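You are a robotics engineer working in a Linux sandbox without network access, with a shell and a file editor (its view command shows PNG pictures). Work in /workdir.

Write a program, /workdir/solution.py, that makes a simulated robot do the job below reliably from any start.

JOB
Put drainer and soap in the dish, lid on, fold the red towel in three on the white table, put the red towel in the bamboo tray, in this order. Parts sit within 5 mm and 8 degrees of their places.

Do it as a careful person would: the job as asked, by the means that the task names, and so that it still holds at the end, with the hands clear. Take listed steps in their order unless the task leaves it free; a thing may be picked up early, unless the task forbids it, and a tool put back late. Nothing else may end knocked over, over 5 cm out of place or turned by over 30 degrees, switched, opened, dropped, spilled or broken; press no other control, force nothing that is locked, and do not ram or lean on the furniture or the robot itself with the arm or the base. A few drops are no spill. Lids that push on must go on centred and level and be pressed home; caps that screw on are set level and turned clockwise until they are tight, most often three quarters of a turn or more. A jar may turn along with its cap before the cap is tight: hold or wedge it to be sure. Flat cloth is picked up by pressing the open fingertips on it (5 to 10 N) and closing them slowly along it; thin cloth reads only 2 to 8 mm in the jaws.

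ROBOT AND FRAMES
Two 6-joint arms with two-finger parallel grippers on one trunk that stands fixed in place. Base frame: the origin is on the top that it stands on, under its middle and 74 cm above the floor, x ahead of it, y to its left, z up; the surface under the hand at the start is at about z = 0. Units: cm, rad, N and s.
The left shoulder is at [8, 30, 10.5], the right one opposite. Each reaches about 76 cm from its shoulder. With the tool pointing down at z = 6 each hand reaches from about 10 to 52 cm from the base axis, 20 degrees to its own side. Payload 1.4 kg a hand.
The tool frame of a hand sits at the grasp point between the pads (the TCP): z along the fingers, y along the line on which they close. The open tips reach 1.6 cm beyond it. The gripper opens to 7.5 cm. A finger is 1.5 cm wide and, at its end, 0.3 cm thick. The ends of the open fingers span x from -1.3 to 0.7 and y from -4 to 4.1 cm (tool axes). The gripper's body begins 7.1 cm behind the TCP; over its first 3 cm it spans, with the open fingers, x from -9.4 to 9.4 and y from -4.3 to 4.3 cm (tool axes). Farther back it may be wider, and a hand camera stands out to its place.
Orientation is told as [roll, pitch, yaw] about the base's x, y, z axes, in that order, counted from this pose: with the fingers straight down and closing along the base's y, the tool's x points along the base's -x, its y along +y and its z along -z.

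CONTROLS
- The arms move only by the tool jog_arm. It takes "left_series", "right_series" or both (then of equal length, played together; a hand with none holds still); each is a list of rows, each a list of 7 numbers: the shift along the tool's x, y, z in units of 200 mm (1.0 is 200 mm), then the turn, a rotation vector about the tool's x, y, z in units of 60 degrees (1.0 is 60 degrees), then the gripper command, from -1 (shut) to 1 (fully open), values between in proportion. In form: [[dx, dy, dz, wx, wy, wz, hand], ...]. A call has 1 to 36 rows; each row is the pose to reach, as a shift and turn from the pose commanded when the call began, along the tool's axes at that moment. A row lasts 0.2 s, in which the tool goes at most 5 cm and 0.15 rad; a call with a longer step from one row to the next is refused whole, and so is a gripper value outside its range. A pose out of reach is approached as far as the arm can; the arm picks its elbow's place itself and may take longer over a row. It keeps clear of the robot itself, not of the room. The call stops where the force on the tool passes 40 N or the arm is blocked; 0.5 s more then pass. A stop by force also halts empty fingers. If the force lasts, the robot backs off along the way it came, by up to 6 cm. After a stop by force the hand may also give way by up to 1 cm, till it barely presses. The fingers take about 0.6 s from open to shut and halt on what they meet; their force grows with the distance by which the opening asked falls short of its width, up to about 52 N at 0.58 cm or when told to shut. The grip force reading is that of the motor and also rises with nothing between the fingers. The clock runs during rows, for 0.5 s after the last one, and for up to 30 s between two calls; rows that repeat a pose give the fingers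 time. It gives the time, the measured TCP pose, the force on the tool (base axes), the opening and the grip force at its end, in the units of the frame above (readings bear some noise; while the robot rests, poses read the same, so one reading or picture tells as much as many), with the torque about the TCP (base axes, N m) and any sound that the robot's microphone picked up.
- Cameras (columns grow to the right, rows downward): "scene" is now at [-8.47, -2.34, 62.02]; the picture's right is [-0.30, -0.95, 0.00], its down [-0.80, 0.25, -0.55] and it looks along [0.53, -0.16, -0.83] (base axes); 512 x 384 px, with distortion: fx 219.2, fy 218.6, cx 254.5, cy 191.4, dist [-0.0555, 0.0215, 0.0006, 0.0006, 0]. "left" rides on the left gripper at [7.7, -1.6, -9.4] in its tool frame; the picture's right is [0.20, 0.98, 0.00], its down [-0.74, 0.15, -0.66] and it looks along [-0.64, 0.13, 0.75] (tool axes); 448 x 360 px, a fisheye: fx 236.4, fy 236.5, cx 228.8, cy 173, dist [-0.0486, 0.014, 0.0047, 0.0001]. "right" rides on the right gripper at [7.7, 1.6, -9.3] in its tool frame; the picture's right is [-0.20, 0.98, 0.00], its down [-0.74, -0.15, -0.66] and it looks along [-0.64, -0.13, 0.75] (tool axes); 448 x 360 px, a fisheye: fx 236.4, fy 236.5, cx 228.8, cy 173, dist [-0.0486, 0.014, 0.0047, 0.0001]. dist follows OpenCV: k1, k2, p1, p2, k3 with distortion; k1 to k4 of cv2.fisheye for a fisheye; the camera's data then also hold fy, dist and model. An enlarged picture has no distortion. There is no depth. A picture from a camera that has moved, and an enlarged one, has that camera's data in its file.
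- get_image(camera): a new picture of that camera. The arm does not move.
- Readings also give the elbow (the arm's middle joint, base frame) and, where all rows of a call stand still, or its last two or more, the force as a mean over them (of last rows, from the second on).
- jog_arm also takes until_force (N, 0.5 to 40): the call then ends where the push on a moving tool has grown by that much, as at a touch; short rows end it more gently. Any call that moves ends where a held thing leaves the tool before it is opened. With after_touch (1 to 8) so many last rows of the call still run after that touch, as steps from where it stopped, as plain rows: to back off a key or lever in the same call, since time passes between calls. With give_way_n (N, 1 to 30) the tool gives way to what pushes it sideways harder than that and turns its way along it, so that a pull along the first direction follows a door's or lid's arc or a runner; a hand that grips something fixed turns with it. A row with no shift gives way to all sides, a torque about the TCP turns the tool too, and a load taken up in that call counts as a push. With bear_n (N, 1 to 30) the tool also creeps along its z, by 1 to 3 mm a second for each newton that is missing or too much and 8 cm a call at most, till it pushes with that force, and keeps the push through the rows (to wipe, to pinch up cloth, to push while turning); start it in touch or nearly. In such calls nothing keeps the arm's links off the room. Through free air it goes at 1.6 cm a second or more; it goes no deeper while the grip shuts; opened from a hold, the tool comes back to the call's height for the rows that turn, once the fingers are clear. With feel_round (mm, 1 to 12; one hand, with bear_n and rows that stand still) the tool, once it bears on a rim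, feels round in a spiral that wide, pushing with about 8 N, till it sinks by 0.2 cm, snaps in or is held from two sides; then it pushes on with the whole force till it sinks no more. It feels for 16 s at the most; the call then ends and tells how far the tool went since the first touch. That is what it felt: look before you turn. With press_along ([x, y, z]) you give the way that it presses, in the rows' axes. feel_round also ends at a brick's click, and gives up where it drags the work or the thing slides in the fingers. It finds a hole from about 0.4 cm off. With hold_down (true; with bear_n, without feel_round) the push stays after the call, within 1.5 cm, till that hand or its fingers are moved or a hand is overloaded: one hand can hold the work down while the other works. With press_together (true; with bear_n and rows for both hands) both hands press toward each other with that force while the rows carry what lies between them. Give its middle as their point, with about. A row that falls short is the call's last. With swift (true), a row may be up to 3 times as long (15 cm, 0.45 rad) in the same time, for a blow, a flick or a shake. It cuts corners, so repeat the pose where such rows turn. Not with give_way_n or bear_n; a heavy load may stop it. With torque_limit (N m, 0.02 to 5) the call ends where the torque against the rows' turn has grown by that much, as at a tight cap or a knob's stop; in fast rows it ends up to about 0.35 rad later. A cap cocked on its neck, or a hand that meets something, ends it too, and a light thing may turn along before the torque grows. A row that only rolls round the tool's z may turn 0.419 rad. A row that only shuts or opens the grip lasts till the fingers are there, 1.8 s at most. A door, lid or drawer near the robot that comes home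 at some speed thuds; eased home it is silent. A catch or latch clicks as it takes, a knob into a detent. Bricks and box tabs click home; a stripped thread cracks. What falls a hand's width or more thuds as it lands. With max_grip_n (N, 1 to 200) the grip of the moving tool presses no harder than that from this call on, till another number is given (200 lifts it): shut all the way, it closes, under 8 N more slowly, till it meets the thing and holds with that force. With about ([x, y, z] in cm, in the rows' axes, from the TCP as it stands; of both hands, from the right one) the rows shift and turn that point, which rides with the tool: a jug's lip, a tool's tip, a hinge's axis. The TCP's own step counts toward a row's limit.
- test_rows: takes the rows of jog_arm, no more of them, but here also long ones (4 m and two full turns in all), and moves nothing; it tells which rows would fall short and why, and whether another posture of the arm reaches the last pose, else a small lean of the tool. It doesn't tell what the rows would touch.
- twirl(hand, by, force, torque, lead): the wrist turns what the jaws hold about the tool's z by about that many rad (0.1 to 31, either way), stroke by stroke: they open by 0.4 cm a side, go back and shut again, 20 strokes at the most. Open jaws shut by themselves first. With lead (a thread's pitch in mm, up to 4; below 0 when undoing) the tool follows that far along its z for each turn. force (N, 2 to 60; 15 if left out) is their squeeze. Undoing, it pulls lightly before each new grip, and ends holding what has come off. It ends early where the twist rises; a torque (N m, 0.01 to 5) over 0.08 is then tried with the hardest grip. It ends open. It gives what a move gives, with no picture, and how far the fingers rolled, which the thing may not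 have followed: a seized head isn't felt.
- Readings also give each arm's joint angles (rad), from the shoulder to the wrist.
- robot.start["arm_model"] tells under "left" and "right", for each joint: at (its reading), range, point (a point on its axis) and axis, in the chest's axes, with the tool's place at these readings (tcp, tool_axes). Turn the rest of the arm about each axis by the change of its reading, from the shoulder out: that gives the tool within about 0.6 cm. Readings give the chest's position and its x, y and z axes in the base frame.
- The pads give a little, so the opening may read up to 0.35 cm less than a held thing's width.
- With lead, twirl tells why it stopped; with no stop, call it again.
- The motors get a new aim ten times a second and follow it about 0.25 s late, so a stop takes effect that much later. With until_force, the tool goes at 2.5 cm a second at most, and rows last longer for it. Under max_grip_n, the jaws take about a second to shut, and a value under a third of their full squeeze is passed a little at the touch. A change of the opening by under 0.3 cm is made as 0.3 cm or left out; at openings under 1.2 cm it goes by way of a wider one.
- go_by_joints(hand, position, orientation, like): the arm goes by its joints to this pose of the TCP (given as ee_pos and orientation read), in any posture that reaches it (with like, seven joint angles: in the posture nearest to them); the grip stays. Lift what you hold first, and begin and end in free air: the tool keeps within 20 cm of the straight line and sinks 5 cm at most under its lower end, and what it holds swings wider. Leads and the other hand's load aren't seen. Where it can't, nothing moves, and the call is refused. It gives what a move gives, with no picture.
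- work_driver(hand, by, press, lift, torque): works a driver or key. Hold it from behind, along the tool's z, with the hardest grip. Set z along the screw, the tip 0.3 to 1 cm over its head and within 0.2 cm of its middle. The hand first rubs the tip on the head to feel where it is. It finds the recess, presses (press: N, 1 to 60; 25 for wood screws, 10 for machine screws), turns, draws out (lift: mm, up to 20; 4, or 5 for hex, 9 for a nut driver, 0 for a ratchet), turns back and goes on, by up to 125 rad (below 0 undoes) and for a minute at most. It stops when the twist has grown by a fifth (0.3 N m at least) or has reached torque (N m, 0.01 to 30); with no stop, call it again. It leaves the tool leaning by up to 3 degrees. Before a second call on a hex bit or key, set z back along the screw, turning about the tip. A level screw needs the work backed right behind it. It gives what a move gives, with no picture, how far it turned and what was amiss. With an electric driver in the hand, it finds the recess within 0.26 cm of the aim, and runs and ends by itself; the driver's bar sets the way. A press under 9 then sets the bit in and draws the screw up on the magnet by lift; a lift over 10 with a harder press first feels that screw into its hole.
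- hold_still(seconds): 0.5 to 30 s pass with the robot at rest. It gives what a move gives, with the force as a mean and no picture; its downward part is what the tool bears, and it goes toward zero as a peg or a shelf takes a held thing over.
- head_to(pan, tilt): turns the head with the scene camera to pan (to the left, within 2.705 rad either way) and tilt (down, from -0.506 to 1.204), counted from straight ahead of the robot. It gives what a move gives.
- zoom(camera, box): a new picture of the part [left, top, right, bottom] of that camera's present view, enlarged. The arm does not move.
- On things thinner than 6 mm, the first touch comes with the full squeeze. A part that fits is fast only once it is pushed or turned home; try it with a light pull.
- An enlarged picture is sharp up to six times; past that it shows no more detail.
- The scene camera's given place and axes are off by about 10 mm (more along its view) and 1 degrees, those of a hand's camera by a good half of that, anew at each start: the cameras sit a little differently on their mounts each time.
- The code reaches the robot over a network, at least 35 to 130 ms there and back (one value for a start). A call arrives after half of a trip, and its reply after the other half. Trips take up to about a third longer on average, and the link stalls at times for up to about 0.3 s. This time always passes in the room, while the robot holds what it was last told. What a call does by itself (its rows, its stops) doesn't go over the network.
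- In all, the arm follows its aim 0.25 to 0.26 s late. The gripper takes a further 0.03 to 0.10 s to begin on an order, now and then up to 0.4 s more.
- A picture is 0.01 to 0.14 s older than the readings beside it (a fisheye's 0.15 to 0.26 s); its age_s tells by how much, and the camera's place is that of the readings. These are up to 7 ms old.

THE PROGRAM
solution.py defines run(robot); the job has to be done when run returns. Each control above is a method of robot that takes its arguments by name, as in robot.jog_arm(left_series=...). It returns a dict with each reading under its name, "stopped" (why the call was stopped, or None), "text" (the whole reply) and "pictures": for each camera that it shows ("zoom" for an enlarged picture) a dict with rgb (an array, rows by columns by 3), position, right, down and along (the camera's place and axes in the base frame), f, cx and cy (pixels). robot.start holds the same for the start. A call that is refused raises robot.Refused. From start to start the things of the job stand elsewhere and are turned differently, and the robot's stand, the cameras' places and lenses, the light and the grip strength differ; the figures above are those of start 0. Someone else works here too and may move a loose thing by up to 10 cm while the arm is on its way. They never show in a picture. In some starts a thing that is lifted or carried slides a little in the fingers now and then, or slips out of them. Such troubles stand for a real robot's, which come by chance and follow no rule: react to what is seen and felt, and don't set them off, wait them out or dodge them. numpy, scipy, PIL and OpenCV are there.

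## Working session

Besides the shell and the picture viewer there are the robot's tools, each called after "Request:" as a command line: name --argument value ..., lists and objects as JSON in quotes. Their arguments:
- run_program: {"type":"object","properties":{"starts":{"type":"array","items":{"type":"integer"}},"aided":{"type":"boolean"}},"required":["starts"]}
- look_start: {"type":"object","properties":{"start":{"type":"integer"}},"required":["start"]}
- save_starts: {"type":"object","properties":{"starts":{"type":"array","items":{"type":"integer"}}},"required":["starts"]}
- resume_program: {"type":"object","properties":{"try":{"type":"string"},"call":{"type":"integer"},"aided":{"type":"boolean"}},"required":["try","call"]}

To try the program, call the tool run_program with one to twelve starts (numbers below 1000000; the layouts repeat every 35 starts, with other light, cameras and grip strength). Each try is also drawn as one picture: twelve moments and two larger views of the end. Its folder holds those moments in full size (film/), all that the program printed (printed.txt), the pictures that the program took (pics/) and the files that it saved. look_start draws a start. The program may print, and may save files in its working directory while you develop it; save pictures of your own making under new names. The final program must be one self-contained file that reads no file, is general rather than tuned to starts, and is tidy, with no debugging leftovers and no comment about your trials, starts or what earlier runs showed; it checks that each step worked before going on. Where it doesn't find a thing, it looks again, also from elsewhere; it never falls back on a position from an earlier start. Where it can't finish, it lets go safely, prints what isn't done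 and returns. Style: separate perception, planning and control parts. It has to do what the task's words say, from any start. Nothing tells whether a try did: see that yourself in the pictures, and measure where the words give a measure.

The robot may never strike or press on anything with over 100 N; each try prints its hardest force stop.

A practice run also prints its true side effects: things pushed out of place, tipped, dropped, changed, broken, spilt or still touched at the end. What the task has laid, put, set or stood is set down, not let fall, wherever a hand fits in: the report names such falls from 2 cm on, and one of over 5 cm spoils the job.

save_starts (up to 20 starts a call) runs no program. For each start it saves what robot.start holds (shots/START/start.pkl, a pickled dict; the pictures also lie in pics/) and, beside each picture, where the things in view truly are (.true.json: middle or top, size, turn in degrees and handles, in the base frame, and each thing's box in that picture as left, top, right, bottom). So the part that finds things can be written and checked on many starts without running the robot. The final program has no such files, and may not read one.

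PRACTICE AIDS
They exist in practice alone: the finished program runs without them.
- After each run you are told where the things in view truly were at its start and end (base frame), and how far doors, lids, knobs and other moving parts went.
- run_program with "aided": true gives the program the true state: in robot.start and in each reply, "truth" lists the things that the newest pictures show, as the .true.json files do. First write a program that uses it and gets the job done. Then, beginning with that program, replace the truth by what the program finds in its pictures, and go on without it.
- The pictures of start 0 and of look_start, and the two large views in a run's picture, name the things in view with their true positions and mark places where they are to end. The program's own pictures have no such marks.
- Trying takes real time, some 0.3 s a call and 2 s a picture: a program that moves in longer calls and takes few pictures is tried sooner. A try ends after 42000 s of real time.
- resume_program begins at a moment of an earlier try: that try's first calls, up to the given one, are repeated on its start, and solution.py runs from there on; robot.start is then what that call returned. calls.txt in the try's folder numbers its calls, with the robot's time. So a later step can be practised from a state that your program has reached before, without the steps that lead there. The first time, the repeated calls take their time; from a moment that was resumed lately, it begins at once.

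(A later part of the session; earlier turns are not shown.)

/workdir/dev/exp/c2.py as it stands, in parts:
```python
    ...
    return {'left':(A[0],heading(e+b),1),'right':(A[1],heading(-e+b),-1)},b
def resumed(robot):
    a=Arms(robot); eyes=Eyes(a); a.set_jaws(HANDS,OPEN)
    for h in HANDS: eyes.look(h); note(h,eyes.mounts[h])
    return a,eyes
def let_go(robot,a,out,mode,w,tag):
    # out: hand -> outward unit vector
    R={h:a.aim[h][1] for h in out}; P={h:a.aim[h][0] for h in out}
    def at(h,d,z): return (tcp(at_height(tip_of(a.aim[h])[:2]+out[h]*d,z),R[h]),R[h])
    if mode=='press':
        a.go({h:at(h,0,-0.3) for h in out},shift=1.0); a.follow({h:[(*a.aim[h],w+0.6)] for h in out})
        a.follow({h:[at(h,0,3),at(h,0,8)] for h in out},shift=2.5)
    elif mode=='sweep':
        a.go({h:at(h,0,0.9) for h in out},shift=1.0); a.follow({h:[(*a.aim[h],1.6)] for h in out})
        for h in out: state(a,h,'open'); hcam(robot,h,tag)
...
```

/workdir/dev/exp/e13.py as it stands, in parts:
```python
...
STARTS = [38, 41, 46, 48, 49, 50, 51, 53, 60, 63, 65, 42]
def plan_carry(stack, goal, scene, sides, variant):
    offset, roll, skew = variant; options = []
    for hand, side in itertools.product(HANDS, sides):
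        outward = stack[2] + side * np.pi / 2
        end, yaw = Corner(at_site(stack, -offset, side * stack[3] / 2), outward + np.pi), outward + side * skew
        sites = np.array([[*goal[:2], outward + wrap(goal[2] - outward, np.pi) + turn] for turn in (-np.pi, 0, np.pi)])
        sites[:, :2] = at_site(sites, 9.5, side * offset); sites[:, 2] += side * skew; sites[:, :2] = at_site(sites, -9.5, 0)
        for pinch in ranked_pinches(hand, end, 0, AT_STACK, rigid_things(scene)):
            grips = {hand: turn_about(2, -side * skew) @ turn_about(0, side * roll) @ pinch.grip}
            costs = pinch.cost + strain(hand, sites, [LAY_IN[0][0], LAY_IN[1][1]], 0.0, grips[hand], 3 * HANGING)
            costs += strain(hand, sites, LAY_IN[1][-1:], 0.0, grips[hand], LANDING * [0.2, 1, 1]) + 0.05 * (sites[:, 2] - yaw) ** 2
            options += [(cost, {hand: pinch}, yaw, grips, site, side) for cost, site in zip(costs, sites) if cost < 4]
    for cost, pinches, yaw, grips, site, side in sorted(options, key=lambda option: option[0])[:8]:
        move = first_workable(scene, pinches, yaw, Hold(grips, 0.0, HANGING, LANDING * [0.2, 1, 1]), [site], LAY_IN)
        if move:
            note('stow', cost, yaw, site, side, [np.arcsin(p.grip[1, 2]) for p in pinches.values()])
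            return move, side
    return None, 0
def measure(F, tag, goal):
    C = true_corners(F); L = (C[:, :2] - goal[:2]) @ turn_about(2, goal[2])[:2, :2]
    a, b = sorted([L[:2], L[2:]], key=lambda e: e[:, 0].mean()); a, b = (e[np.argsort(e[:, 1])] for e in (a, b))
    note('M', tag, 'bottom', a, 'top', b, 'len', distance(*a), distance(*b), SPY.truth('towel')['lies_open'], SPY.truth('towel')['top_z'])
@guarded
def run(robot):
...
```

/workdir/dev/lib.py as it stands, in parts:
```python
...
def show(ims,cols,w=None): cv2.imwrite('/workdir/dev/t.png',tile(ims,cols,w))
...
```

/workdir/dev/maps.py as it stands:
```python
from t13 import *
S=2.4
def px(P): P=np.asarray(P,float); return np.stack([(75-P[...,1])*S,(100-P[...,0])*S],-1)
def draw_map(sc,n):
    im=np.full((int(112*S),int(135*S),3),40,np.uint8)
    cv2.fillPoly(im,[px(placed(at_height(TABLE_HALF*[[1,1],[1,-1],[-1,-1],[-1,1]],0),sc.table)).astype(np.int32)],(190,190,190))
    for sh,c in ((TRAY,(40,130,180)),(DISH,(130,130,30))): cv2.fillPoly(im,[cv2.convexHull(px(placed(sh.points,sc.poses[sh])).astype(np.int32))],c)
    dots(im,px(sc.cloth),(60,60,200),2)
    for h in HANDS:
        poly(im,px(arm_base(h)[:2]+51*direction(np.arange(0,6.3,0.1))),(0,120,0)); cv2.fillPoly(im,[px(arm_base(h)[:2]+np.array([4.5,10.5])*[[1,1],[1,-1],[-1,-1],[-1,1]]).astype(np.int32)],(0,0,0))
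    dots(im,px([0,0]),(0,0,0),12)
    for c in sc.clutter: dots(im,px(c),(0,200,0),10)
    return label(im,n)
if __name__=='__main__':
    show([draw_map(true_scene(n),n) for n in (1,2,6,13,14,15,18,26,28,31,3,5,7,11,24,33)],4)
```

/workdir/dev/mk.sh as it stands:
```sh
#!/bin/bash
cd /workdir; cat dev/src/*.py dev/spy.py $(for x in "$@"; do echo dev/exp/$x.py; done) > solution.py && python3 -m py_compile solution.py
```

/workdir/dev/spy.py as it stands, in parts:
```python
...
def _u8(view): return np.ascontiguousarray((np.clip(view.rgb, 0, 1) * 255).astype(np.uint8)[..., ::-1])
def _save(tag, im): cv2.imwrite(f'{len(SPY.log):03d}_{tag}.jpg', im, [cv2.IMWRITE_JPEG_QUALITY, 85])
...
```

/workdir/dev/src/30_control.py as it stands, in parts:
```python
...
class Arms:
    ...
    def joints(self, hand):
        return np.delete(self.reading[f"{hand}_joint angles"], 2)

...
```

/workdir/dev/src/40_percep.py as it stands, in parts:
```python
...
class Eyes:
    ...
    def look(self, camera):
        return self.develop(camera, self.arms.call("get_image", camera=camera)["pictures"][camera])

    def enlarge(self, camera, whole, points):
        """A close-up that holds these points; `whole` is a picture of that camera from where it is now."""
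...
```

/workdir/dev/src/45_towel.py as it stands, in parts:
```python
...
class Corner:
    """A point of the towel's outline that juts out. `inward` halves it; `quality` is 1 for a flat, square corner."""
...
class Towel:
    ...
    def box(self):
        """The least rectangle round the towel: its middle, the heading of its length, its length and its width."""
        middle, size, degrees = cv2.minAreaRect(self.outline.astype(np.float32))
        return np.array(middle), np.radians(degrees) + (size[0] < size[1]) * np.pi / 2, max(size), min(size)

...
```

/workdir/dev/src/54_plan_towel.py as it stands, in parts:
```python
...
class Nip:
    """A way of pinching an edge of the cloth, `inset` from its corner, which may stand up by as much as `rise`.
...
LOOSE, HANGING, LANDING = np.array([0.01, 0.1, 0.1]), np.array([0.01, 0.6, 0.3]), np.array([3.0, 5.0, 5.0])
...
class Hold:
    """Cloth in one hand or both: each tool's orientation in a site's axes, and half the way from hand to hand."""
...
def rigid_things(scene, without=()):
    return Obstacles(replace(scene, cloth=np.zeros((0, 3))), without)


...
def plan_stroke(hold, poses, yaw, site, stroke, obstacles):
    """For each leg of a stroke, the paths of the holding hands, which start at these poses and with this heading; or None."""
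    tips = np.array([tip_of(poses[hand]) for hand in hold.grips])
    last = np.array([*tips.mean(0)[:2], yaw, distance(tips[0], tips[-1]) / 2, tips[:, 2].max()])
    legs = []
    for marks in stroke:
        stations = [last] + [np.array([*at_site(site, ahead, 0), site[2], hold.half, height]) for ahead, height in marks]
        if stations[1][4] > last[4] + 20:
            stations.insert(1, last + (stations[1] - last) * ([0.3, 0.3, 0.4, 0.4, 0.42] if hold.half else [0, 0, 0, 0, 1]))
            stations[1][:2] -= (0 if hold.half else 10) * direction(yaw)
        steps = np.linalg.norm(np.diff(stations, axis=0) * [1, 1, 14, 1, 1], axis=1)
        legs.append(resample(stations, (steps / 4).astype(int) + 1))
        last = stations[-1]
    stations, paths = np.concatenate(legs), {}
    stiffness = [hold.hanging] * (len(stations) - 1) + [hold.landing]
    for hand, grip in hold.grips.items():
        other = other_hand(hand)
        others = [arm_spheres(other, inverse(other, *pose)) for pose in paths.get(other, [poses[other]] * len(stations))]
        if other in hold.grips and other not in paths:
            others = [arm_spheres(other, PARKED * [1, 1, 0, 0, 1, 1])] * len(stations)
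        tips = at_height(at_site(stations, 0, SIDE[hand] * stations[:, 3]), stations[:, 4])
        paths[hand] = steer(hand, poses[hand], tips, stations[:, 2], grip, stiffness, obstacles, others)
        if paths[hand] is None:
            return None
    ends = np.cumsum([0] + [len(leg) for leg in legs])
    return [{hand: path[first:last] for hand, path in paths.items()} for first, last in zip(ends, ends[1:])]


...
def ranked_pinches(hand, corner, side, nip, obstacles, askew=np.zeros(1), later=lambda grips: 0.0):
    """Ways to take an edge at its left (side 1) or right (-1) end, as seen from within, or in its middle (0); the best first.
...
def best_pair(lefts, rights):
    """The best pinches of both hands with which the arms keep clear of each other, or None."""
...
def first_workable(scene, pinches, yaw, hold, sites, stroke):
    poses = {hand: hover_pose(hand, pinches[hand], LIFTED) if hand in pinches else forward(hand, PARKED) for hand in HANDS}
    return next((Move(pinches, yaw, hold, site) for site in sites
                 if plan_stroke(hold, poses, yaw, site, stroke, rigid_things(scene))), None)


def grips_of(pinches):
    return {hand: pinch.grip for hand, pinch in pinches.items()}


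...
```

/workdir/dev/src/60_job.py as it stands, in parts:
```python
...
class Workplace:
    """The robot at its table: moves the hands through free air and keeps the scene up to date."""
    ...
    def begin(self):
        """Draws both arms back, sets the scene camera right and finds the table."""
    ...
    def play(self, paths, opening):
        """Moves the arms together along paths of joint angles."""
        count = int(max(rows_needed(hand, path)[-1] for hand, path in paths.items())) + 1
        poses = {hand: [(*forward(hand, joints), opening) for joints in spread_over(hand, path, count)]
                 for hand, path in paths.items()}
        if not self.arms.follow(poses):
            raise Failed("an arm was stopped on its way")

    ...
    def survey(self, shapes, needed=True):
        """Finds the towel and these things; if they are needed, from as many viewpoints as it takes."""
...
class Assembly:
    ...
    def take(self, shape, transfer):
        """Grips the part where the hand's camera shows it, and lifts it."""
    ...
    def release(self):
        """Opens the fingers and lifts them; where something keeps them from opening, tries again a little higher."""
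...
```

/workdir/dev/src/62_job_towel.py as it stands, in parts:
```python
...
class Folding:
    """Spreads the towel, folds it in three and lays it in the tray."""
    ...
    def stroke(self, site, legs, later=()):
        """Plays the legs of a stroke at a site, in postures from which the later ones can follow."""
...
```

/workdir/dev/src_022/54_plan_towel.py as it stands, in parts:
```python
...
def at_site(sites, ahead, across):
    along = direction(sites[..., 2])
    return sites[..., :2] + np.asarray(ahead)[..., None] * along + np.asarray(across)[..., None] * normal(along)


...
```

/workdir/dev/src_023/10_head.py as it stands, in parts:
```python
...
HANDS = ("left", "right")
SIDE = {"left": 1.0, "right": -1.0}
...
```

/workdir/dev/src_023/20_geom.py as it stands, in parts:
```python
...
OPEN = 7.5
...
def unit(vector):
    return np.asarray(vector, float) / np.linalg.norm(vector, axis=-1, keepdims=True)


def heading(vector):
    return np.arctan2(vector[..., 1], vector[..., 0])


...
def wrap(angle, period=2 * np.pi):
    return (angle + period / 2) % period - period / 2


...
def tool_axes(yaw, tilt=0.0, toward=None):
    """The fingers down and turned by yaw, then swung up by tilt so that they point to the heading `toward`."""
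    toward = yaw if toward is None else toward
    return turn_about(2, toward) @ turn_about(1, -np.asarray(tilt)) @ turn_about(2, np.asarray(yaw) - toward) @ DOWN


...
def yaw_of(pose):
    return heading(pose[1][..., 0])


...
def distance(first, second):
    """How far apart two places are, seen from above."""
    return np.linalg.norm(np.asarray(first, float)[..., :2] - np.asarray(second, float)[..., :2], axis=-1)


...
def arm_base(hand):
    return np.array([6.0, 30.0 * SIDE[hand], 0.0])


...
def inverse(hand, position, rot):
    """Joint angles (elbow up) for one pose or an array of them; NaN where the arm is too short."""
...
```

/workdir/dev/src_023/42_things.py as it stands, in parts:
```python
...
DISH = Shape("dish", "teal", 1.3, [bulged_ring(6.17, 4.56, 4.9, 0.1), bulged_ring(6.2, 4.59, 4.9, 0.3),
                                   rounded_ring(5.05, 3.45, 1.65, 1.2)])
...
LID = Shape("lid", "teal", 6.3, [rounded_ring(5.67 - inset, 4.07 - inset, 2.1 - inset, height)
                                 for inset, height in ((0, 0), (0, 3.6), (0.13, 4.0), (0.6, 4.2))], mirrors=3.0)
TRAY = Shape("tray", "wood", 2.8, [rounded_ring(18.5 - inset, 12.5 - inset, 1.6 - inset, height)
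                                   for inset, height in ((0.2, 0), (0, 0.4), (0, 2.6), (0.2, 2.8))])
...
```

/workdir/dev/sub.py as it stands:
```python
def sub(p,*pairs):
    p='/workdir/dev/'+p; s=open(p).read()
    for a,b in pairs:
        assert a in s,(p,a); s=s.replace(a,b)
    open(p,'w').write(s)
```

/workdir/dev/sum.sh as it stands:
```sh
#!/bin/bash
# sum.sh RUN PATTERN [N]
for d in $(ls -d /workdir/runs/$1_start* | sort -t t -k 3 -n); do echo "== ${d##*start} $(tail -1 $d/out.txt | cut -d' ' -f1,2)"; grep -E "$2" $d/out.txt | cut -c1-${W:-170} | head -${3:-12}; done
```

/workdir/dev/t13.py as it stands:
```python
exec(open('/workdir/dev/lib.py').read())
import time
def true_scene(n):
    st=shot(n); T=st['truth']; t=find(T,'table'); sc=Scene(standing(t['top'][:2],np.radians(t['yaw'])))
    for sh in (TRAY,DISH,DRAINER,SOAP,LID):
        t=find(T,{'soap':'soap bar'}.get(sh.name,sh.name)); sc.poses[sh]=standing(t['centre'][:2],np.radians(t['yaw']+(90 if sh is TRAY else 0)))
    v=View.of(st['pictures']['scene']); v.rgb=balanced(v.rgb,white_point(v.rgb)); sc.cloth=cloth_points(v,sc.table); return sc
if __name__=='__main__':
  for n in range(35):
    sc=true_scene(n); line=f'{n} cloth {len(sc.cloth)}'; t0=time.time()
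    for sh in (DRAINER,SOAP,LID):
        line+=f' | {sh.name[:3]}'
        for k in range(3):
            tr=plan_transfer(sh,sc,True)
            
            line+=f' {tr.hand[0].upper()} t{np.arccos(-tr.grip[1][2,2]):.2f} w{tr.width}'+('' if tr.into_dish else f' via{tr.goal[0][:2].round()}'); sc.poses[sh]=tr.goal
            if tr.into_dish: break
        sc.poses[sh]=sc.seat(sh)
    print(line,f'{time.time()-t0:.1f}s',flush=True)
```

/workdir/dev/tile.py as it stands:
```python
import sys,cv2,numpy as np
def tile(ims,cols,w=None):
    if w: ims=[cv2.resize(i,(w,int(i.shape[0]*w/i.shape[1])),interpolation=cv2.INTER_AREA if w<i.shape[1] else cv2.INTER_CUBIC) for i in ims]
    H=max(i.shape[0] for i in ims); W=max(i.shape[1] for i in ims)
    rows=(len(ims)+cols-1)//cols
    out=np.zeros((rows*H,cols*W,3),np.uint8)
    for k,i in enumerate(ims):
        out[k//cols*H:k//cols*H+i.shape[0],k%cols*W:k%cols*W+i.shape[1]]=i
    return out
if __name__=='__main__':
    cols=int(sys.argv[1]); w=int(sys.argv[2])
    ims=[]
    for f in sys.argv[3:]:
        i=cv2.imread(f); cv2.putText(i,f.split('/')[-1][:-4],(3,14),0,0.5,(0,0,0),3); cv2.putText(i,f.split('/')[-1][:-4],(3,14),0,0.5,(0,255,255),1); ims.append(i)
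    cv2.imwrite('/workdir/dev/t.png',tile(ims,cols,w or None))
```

View /workdir/dev/t.png

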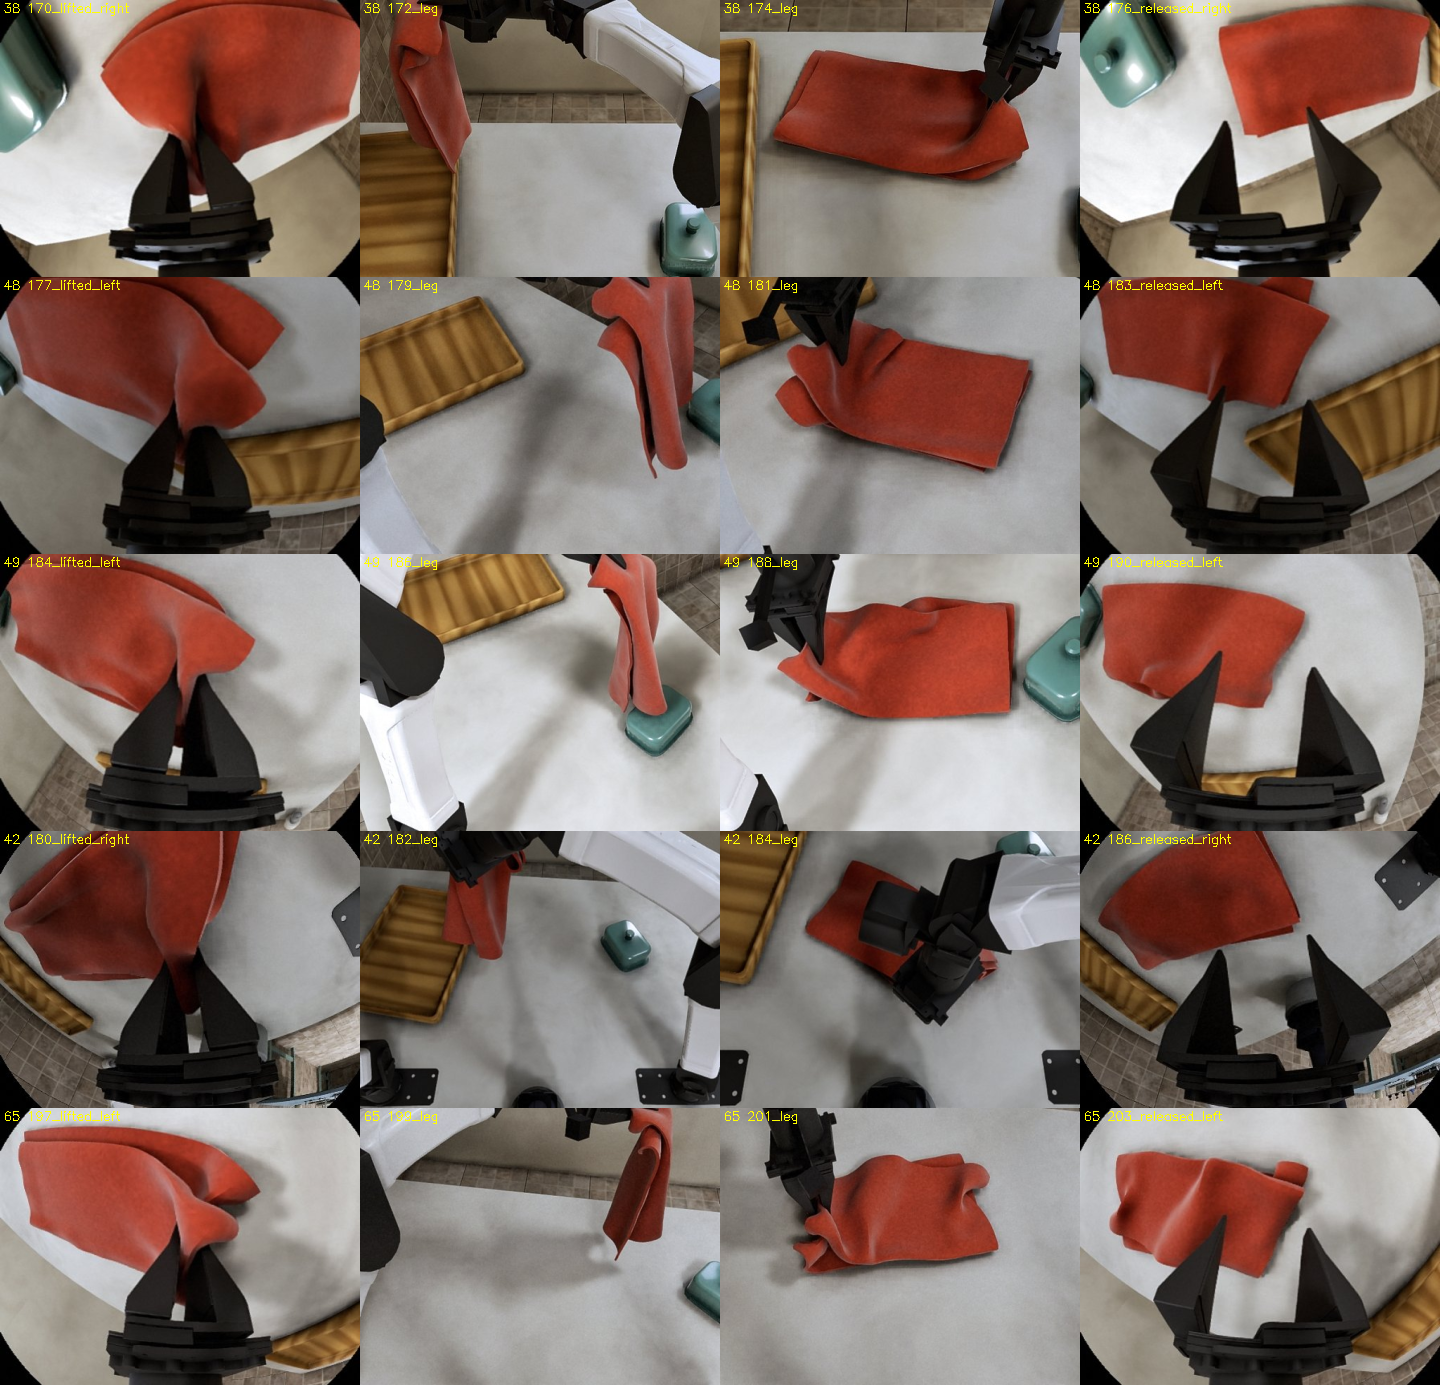

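```bash
cd /workdir/dev && python3 - <<'EOF'
from sub import sub
sub('src/54_plan_towel.py',
("np.array([*at_site(site, ahead, 0), site[2], hold.half, height]) for ahead, height in marks]","np.array([*at_site(site, ahead, sum(across)), site[2], hold.half, height]) for ahead, height, *across in marks]"))
s=open('exp/e13.py').read()
open('exp/c5.py','w').write(s[s.index('def plan_carry'):s.index('@guarded')]+'''
def resumed(robot):
    place = Workplace(robot); place.begin(); place.survey((TRAY, LID))
    F = Folding(place); towel = F.look(); middle, along, length, _ = towel.box()
    return F, np.array([*middle, wrap(along + np.pi / 2, np.pi), length])
def watch(F, eye, target):
    along = unit(np.array(target, float) - eye); cam = unit([-0.64, -0.13, 0.75])
    rot = tool_axes(heading(along) , np.pi / 2 + np.arcsin(along[2]) + 0.3)
    F.place.play({'right': np.linspace(F.arms.joints('right'), inverse('right', np.array(eye, float) - rot @ [7.7, 1.6, -9.3], rot), 30)}, OPEN)
def peek(F, target, tag, size=20):
    whole = getattr(F, 'whole', None) or F.eyes.look('right'); F.whole = whole
    _save(tag, _u8(F.eyes.enlarge('right', whole, np.array(target) + size * np.array([whole.axes[:, 0], -whole.axes[:, 0]]))))
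''')
EOF
cat > exp/e14.py <<'EOF'
MARKS = [(-18, 32.5, 0), (-13, 27.5, 0), (-6, 21.5, 0), (1, 15, 2.5), (5, 11, 5), (7, 8, 3.5), (8.5, 6, 1.5), (9.5, 4.1, 0)]
@guarded
def run(robot):
    F, stack = resumed(robot); tray = F.scene.poses[TRAY]; goal = np.array([*tray[0][:2], yaw_of(tray)])
    move, side = plan_carry(stack, goal, F.scene, (1, -1), (0, 0, 0))
    F.take(move); legs = [[(a, h, side * c)] for a, h, c in MARKS]
    for k in range(len(legs)):
        F.stroke(move.site, legs[k:k + 1], legs[k + 1:])
        if k == 0: watch(F, (*(goal[:2] + (-6, -36)), 20), (*goal[:2], 8))
        peek(F, (*goal[:2], 10), 'side')
    F.release(0.5, 6.0); peek(F, (*goal[:2], 10), 'side')
    F.look(); measure(F, f'side {side}', np.array([*goal[:2], stack[2] + move.site[2] - move.yaw]))
EOF
./mk.sh c4 c5 e14
```

```text
(no output)
```

Request:
resume_program --try "024_start38" --call 160 --aided true

```text
start 38: the program ran to its end; ended at 258 s after 63 calls; force stops 0; side effects: none; picture: runs/025_start38/film.png
truly, at the start (base frame, cm): teal soap dish middle [30.4, -19.6, 0.7], turned 174.0 degrees; slatted soap drainer middle [43.7, -16.0, 0.7], turned 56.0 degrees; purple soap bar middle [50.6, -0.8, 1.0], turned -154.0 degrees; teal china lid middle [48.5, -35.7, 3.2], turned 175.0 degrees; red towel middle [35.9, 7.8, 2.0], its own corners [[48.0, 16.0, 0.9], [32.0, 13.4, 0.3], [16.5, 4.5, 2.7], [43.4, -2.6, 0.3]], 29% lying open; white table top [24.8, 5.7, 0.0], turned 89.0 degrees; bamboo tray inside top [37.3, 33.7, 0.6], turned 97.0 degrees; bamboo tray middle [37.3, 33.7, 1.4], turned 97.0 degrees
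truly, at the end (base frame, cm): teal soap dish middle [30.4, -19.1, 0.7], turned 173.0 degrees; teal china lid middle [30.6, -19.0, 3.7], turned 173.0 degrees; red towel middle [38.0, 33.9, 1.9], its own corners [[51.0, 40.1, 2.7], [22.8, 39.9, 1.2], [35.2, 27.7, 0.9], [52.9, 31.8, 1.0]], 33% lying open; white table top [24.8, 5.7, 0.0], turned 89.0 degrees; bamboo tray inside top [37.3, 33.7, 0.6], turned 97.0 degrees
```

```bash
cd /workdir; d=$(ls -dt runs/*/ | head -1); echo $d; grep -E "stow| M |lifted|CRASH|FAILED|Error" $d/out.txt; python3 dev/tile.py 3 440 $d/*side.jpg
```

```text
runs/025_start38/
14 196s/23 stow 1.04 1.35 [37.13,33.72,3.25] 1 [-0.10]
23 214s/67 lifted {left:1.12}
63 256s/295 M side 1 bottom [[-3.67,-15.46],[-5.77,2.59]] top [[4.79,-14.5],[7.74,13.55]] len 18.17 28.20 0.33 5.10
```

View /workdir/dev/t.png

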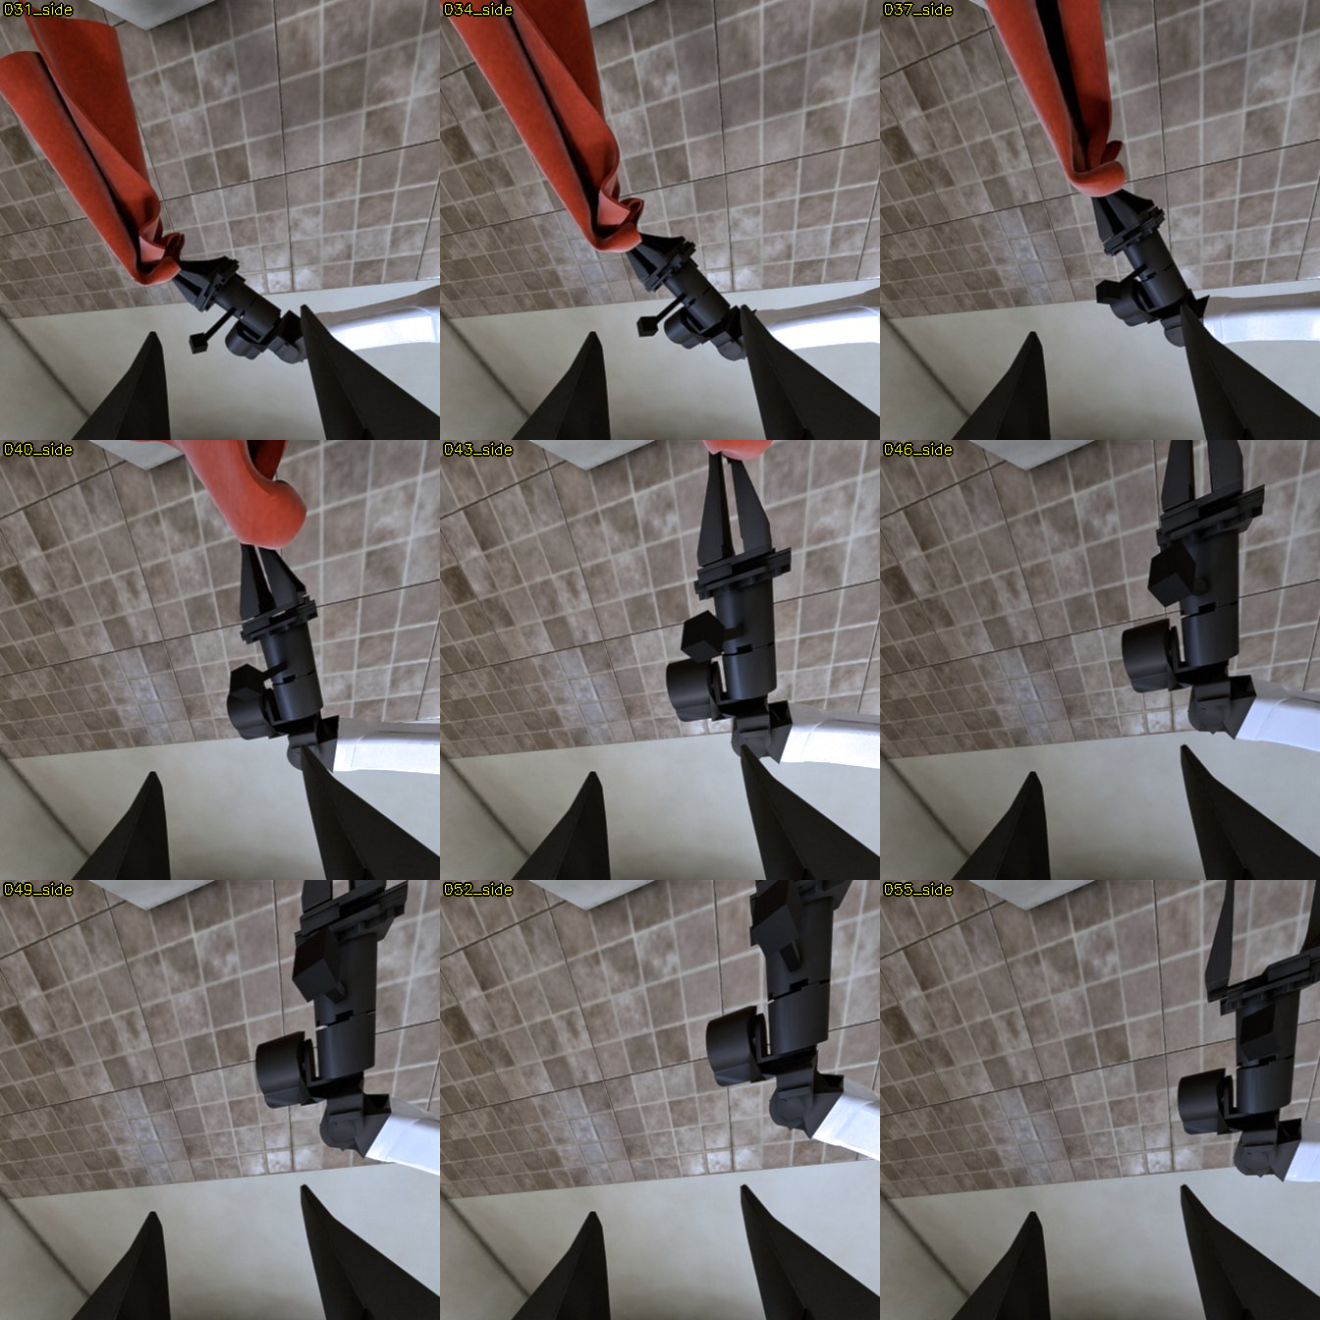

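```bash
cd /workdir/dev
cat > t33.py <<'EOF'
from maps import *
for n in range(35):
    sc=true_scene(n); t=sc.poses[TRAY]; ax=t[1][:2,0]; b=arm_base('right')[:2]
    ax=ax*np.sign(ax@(t[0][:2]-b)); P=t[0][:2]-14*ax; Q=t[0][:2]+10*ax
    print(n,'tray',t[0][:2].round(),'axis',round(np.degrees(heading(ax))),'right r',round(distance(P,b)),'off-tangent',round(90-abs(np.degrees(wrap(heading(ax)-heading(P-b))))),'left r',round(distance(Q,arm_base('left'))),'dish',sc.poses[DISH][0][:2].round(),'table yaw',round(np.degrees(yaw_of(sc.table))))
show([draw_map(true_scene(n),n) for n in range(35)],7,230)
EOF
python3 t33.py
```

```text
0 tray [47. 47.] axis 7 right r 80 off-tangent 27 left r 54 dish [ 36. -35.] table yaw 76
1 tray [78. 42.] axis 134 right r 103 off-tangent -7 left r 68 dish [ 30. -16.] table yaw 32
2 tray [56. 55.] axis 142 right r 97 off-tangent -1 left r 52 dish [ 20. -21.] table yaw 56
3 tray [37. 34.] axis 7 right r 64 off-tangent 23 left r 42 dish [ 30. -20.] table yaw 89
4 tray [36. 46.] axis -2 right r 78 off-tangent 10 left r 43 dish [ 34. -28.] table yaw 76
5 tray [40. 38.] axis 149 right r 76 off-tangent -7 left r 29 dish [ 21. -16.] table yaw 77
6 tray [43. 44.] axis 148 right r 83 off-tangent -4 left r 35 dish [ 23. -25.] table yaw 59
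7 tray [39. 31.] axis -10 right r 66 off-tangent 7 left r 43 dish [ 40. -22.] table yaw 87
8 tray [37. 38.] axis 0 right r 70 off-tangent 14 left r 42 dish [ 40. -36.] table yaw 88
9 tray [35. 44.] axis -3 right r 77 off-tangent 8 left r 41 dish [ 42. -16.] table yaw 92
10 tray [31. 44.] axis 19 right r 70 off-tangent 29 left r 38 dish [ 49. -33.] table yaw 100
11 tray [38. 25.] axis -9 right r 60 off-tangent 8 left r 42 dish [ 35. -26.] table yaw 84
12 tray [42. 43.] axis -24 right r 82 off-tangent -8 left r 46 dish [ 31. -19.] table yaw 78
13 tray [53. 50.] axis 124 right r 88 off-tangent 17 left r 50 dish [ 41. -10.] table yaw 54
14 tray [66. 41.] axis 119 right r 89 off-tangent 12 left r 59 dish [31. -3.] table yaw 36
15 tray [62. 47.] axis -25 right r 94 off-tangent 3 left r 67 dish [33. -4.] table yaw 46
16 tray [40. 26.] axis -13 right r 62 off-tangent 6 left r 44 dish [ 52. -31.] table yaw 92
17 tray [49. 40.] axis -24 right r 81 off-tangent -2 left r 52 dish [ 44. -26.] table yaw 76
18 tray [55. 51.] axis -25 right r 94 off-tangent -3 left r 60 dish [18.  6.] table yaw 56
19 tray [29. 52.] axis -5 right r 84 off-tangent 1 left r 39 dish [ 51. -32.] table yaw 92
20 tray [45. 46.] axis -21 right r 85 off-tangent -3 left r 50 dish [ 32. -30.] table yaw 78
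21 tray [40. 30.] axis 15 right r 60 off-tangent 35 left r 44 dish [ 19. -46.] table yaw 90
22 tray [47. 39.] axis -23 right r 79 off-tangent -2 left r 50 dish [ 41. -32.] table yaw 81
23 tray [40. 37.] axis 12 right r 67 off-tangent 29 left r 44 dish [ 36. -46.] table yaw 84
24 tray [45. 19.] axis -23 right r 60 off-tangent 2 left r 50 dish [ 39. -51.] table yaw 77
25 tray [39. 36.] axis -6 right r 71 off-tangent 10 left r 44 dish [ 40. -33.] table yaw 84
26 tray [70. 52.] axis 130 right r 102 off-tangent 4 left r 65 dish [27.  7.] table yaw 47
27 tray [42. 25.] axis -23 right r 65 off-tangent -2 left r 46 dish [ 37. -43.] table yaw 83
28 tray [47. 56.] axis -19 right r 95 off-tangent -2 left r 55 dish [ 23. -22.] table yaw 58
29 tray [40. 42.] axis 0 right r 74 off-tangent 16 left r 46 dish [ 39. -20.] table yaw 80
30 tray [38. 50.] axis -8 right r 84 off-tangent 4 left r 45 dish [ 34. -38.] table yaw 84
31 tray [70. 37.] axis -36 right r 92 off-tangent -1 left r 73 dish [ 16. -14.] table yaw 34
32 tray [37. 39.] axis -4 right r 72 off-tangent 10 left r 42 dish [ 36. -28.] table yaw 85
33 tray [22. 59.] axis 5 right r 88 off-tangent 6 left r 39 dish [55. -8.] table yaw 101
34 tray [42. 44.] axis -19 right r 81 off-tangent -3 left r 47 dish [ 35. -34.] table yaw 77
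```

View /workdir/dev/t.png

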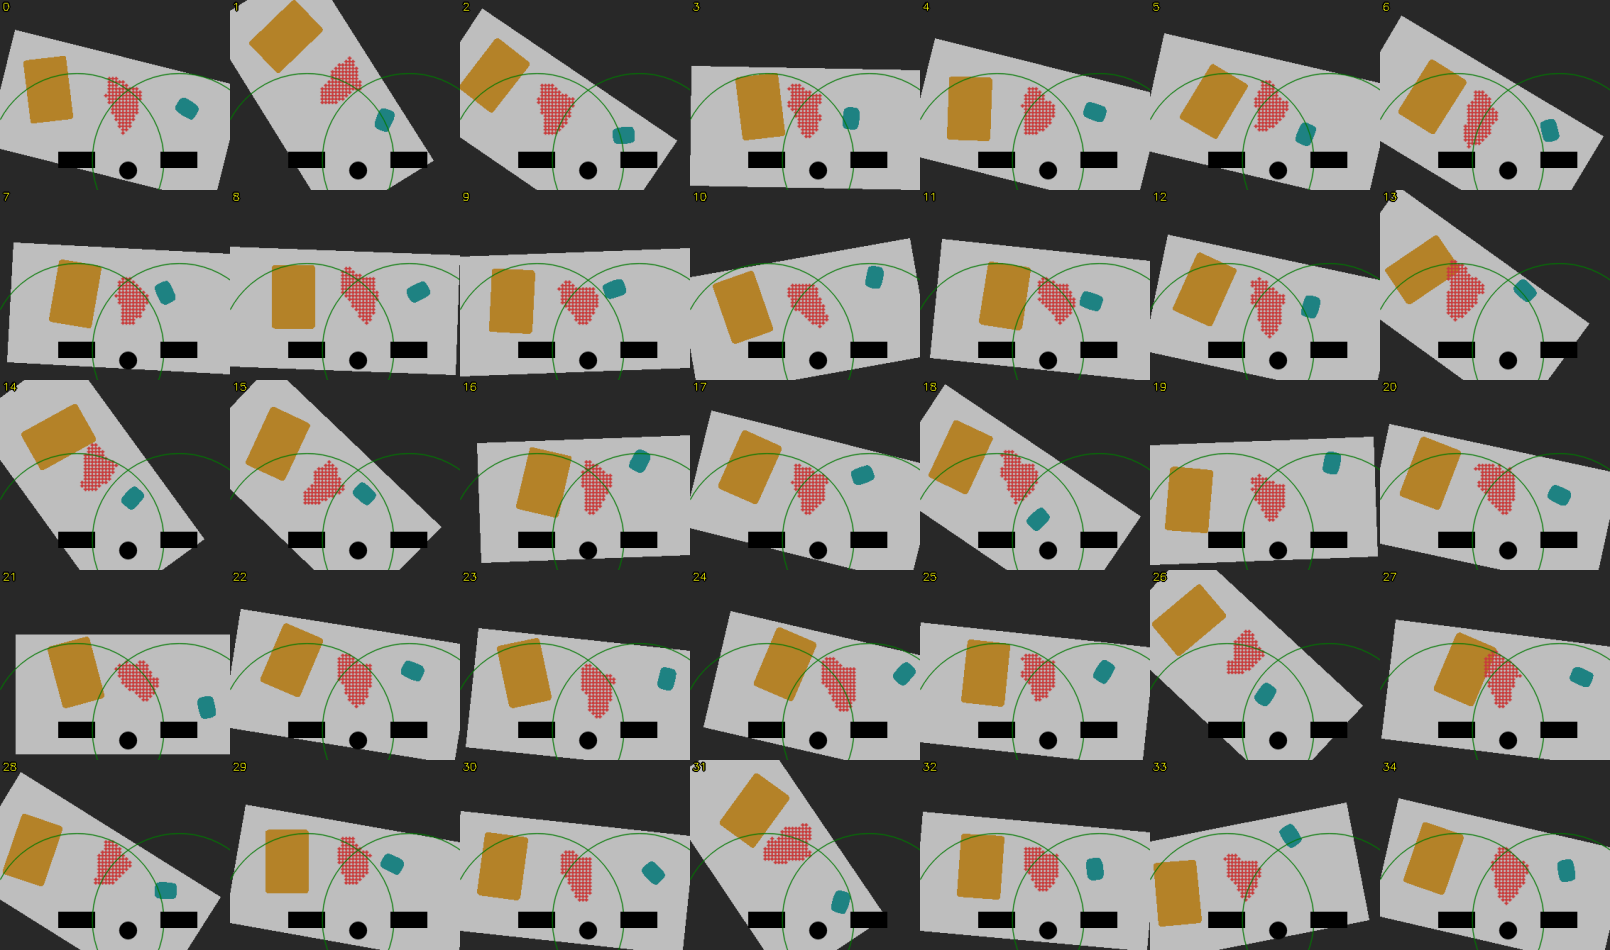

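```bash
cd /workdir/dev && python3 -c "import mujoco" 2>&1 | tail -1; W=150 ./sum.sh 023 " stow " 2 | paste - - | head -12; python3 - <<'EOF'
from sub import sub
sub('exp/c5.py',("np.pi / 2 + np.arcsin(along[2]) + 0.3)","0.65)"),("-whole.axes[:, 0]]))))","-whole.axes[:, 0]])))[::-1, ::-1])"))
EOF
cat > exp/e14.py <<'EOF'
MARKS = [(-18, 32.5), (-13, 27.5), (-6, 21.5), (1, 15), (8, 10), (6, 7), (4, 4.5), (2.5, 2.4), (6.5, 2.2), (10.5, 2.2)]
@guarded
def run(robot):
    F, stack = resumed(robot); tray = F.scene.poses[TRAY]; goal = np.array([*tray[0][:2], yaw_of(tray)])
    move, side = plan_carry(stack, goal, F.scene, (1, -1), (0, 0, 0))
    F.take(move); legs = [[m] for m in MARKS]
    for k in range(len(legs)):
        F.stroke(move.site, legs[k:k + 1], legs[k + 1:])
        if k == 0: watch(F, (*(goal[:2] + (-6, -34)), 14), (*goal[:2], 8))
        target = (*at_site(move.site, MARKS[k][0] * 0.7, 0), MARKS[k][1] / 2); peek(F, target, 'side', max(MARKS[k][1] * 0.7, 13))
    F.release(0.5, 6.0); peek(F, target, 'side', 13)
    F.look(); measure(F, f'side {side}', np.array([*goal[:2], stack[2] + move.site[2] - move.yaw]))
EOF
./mk.sh c4 c5 e14; cat > last.sh <<'EOF'
#!/bin/bash
cd /workdir; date; d=$(ls -d runs/*/ | tail -1); echo $d; grep -E "stow| M |lifted|CRASH|FAILED|Error|failed" $d/out.txt | cut -c1-200; python3 dev/tile.py ${1:-4} ${2:-360} $d/*side.jpg $(ls $d/*towel.jpg | tail -1)
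EOF
chmod +x last.sh
```

```text
== 5 249 282s/988	226 250s/838 stow 0.70 1.00 [40.75,37.74,2.6] [0.00]
== 21 	== 35 439 486s/1832
401 440s/1630 stow 0.39 1.63 [47.11,46.6,3.25] [-0.20]	== 37 232 272s/933
209 241s/808 stow 0.68 1.64 [55.87,55.05,2.48] [-0.30]	== 39 
== 44 	208 263s/898 stow 1.03 4.78 [34.71,44.69,6.24] [0.40]
220 276s/917 stow 1.03 4.78 [34.72,44.7,6.24] [0.40]	== 45 218 258s/995
194 222s/831 stow 0.37 1.39 [31.11,44.11,3.48] [0.00]	== 57 219 239s/851
196 209s/721 stow 0.15 1.58 [47.27,39.08,2.74] [0.00]	== 64 
== 68 	== 122 208 239s/869
185 207s/739 stow 0.14 1.59 [48.9,40.04,2.73] [0.00]	== 159 254 282s/887
231 249s/746 stow 0.17 1.50 [29.47,52.11,3.06] [0.00]	
```

Request:
resume_program --try "024_start38" --call 160 --aided true

```text
start 38: the program ran to its end; ended at 265 s after 69 calls; force stops 0; side effects: none; picture: runs/026_start38/film.png
truly, at the start (base frame, cm): teal soap dish middle [30.4, -19.6, 0.7], turned 174.0 degrees; slatted soap drainer middle [43.7, -16.0, 0.7], turned 56.0 degrees; purple soap bar middle [50.6, -0.8, 1.0], turned -154.0 degrees; teal china lid middle [48.5, -35.7, 3.2], turned 175.0 degrees; red towel middle [35.9, 7.8, 2.0], its own corners [[48.0, 16.0, 0.9], [32.0, 13.4, 0.3], [16.5, 4.5, 2.7], [43.4, -2.6, 0.3]], 29% lying open; white table top [24.8, 5.7, 0.0], turned 89.0 degrees; bamboo tray inside top [37.3, 33.7, 0.6], turned 97.0 degrees; bamboo tray middle [37.3, 33.7, 1.4], turned 97.0 degrees
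truly, at the end (base frame, cm): teal soap dish middle [30.4, -19.1, 0.7], turned 173.0 degrees; teal china lid middle [30.6, -19.0, 3.7], turned 173.0 degrees; red towel middle [34.4, 35.2, 2.0], its own corners [[47.0, 37.7, 2.7], [21.9, 39.6, 1.0], [24.2, 32.0, 0.9], [44.8, 42.2, 0.9]], 33% lying open; white table top [24.8, 5.7, 0.0], turned 89.0 degrees; bamboo tray inside top [37.3, 33.7, 0.6], turned 97.0 degrees
```

```bash
/workdir/dev/last.sh
```

```text
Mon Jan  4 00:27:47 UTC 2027
runs/026_start38/
14 196s/19 stow 1.04 1.35 [37.12,33.72,3.25] 1 [-0.10]
23 214s/62 lifted {left:1.16}
69 263s/377 M side 1 bottom [[7.57,-8.59],[-0.26,13.03]] top [[2.85,-10.27],[7.55,14.46]] len 22.99 25.17 0.33 5.70
```

View /workdir/dev/t.png

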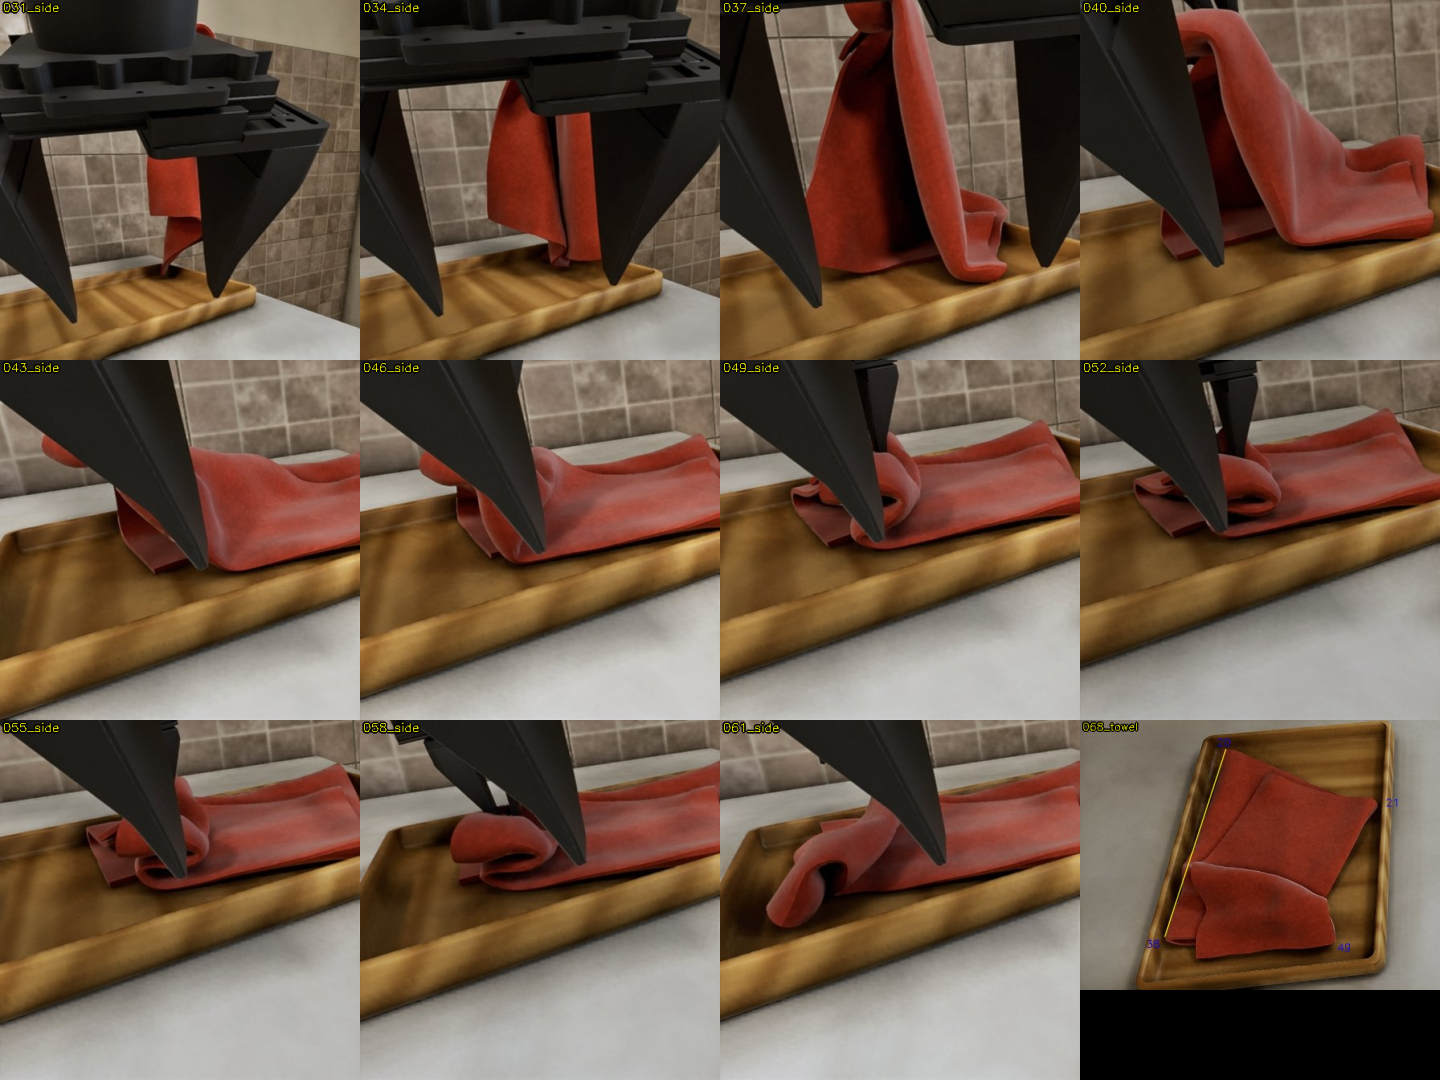

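```bash
cd /workdir/dev && cat > exp/e15.py <<'EOF'
AT_STACK = Nip(opening=7.0, beyond=1.0, lean=0.13, press=8.0, thickness=0.7)
LAY_IN = [[(-9, 17)], [(-7, 13), (-2, 8.5), (3, 5), (4.5, 3.4)]]
HALF = 11.5
def plan_two(stack, goal, scene):
    ends = {hand: Corner(at_site(stack, stack[3] / 2, SIDE[hand] * HALF), stack[2] + np.pi) for hand in HANDS}
    pinches = best_pair(*(ranked_pinches(hand, ends[hand], 0, AT_STACK, rigid_things(scene)) for hand in HANDS))
    return first_workable(scene, pinches, stack[2], Hold(grips_of(pinches), HALF, HANGING, LANDING), [goal], LAY_IN)
@guarded
def run(robot):
    F, stack = resumed(robot); towel = F.look()
    for goal in np.array([(34, 2, -0.5), (36, 3, 0.3), (38, 3, 0.0)]):
        middle, along, length, width = towel.box(); stack = np.array([*middle, wrap(along + np.pi / 2, np.pi), width - 1])
        move = plan_two(stack, goal, F.scene); F.take(move); F.stroke(move.site, LAY_IN); F.release(0.5, 6.0)
        towel = F.look(); measure(F, 'two', goal)
EOF
./mk.sh c4 c5 e15
```

```text
(no output)
```

Request:
resume_program --try "024_start38" --call 160 --aided true

```text
start 38: the program ran to its end; ended at 202 s after 19 calls; force stops 0; side effects: none; picture: runs/027_start38/film.png
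truly, at the start (base frame, cm): teal soap dish middle [30.4, -19.6, 0.7], turned 174.0 degrees; slatted soap drainer middle [43.7, -16.0, 0.7], turned 56.0 degrees; purple soap bar middle [50.6, -0.8, 1.0], turned -154.0 degrees; teal china lid middle [48.5, -35.7, 3.2], turned 175.0 degrees; red towel middle [35.9, 7.8, 2.0], its own corners [[48.0, 16.0, 0.9], [32.0, 13.4, 0.3], [16.5, 4.5, 2.7], [43.4, -2.6, 0.3]], 29% lying open; white table top [24.8, 5.7, 0.0], turned 89.0 degrees; bamboo tray inside top [37.3, 33.7, 0.6], turned 97.0 degrees; bamboo tray middle [37.3, 33.7, 1.4], turned 97.0 degrees
truly, at the end (base frame, cm): teal soap dish middle [30.4, -19.1, 0.7], turned 173.0 degrees; teal china lid middle [30.6, -19.0, 3.7], turned 173.0 degrees; red towel middle [45.6, 2.8, 0.9], its own corners [[49.0, -13.0, 2.3], [56.4, 14.6, 1.7], [40.1, 18.7, 0.3], [34.4, -10.6, 0.3]], 36% lying open; white table top [24.8, 5.7, 0.0], turned 89.0 degrees; bamboo tray inside top [37.3, 33.7, 0.6], turned 97.0 degrees
```

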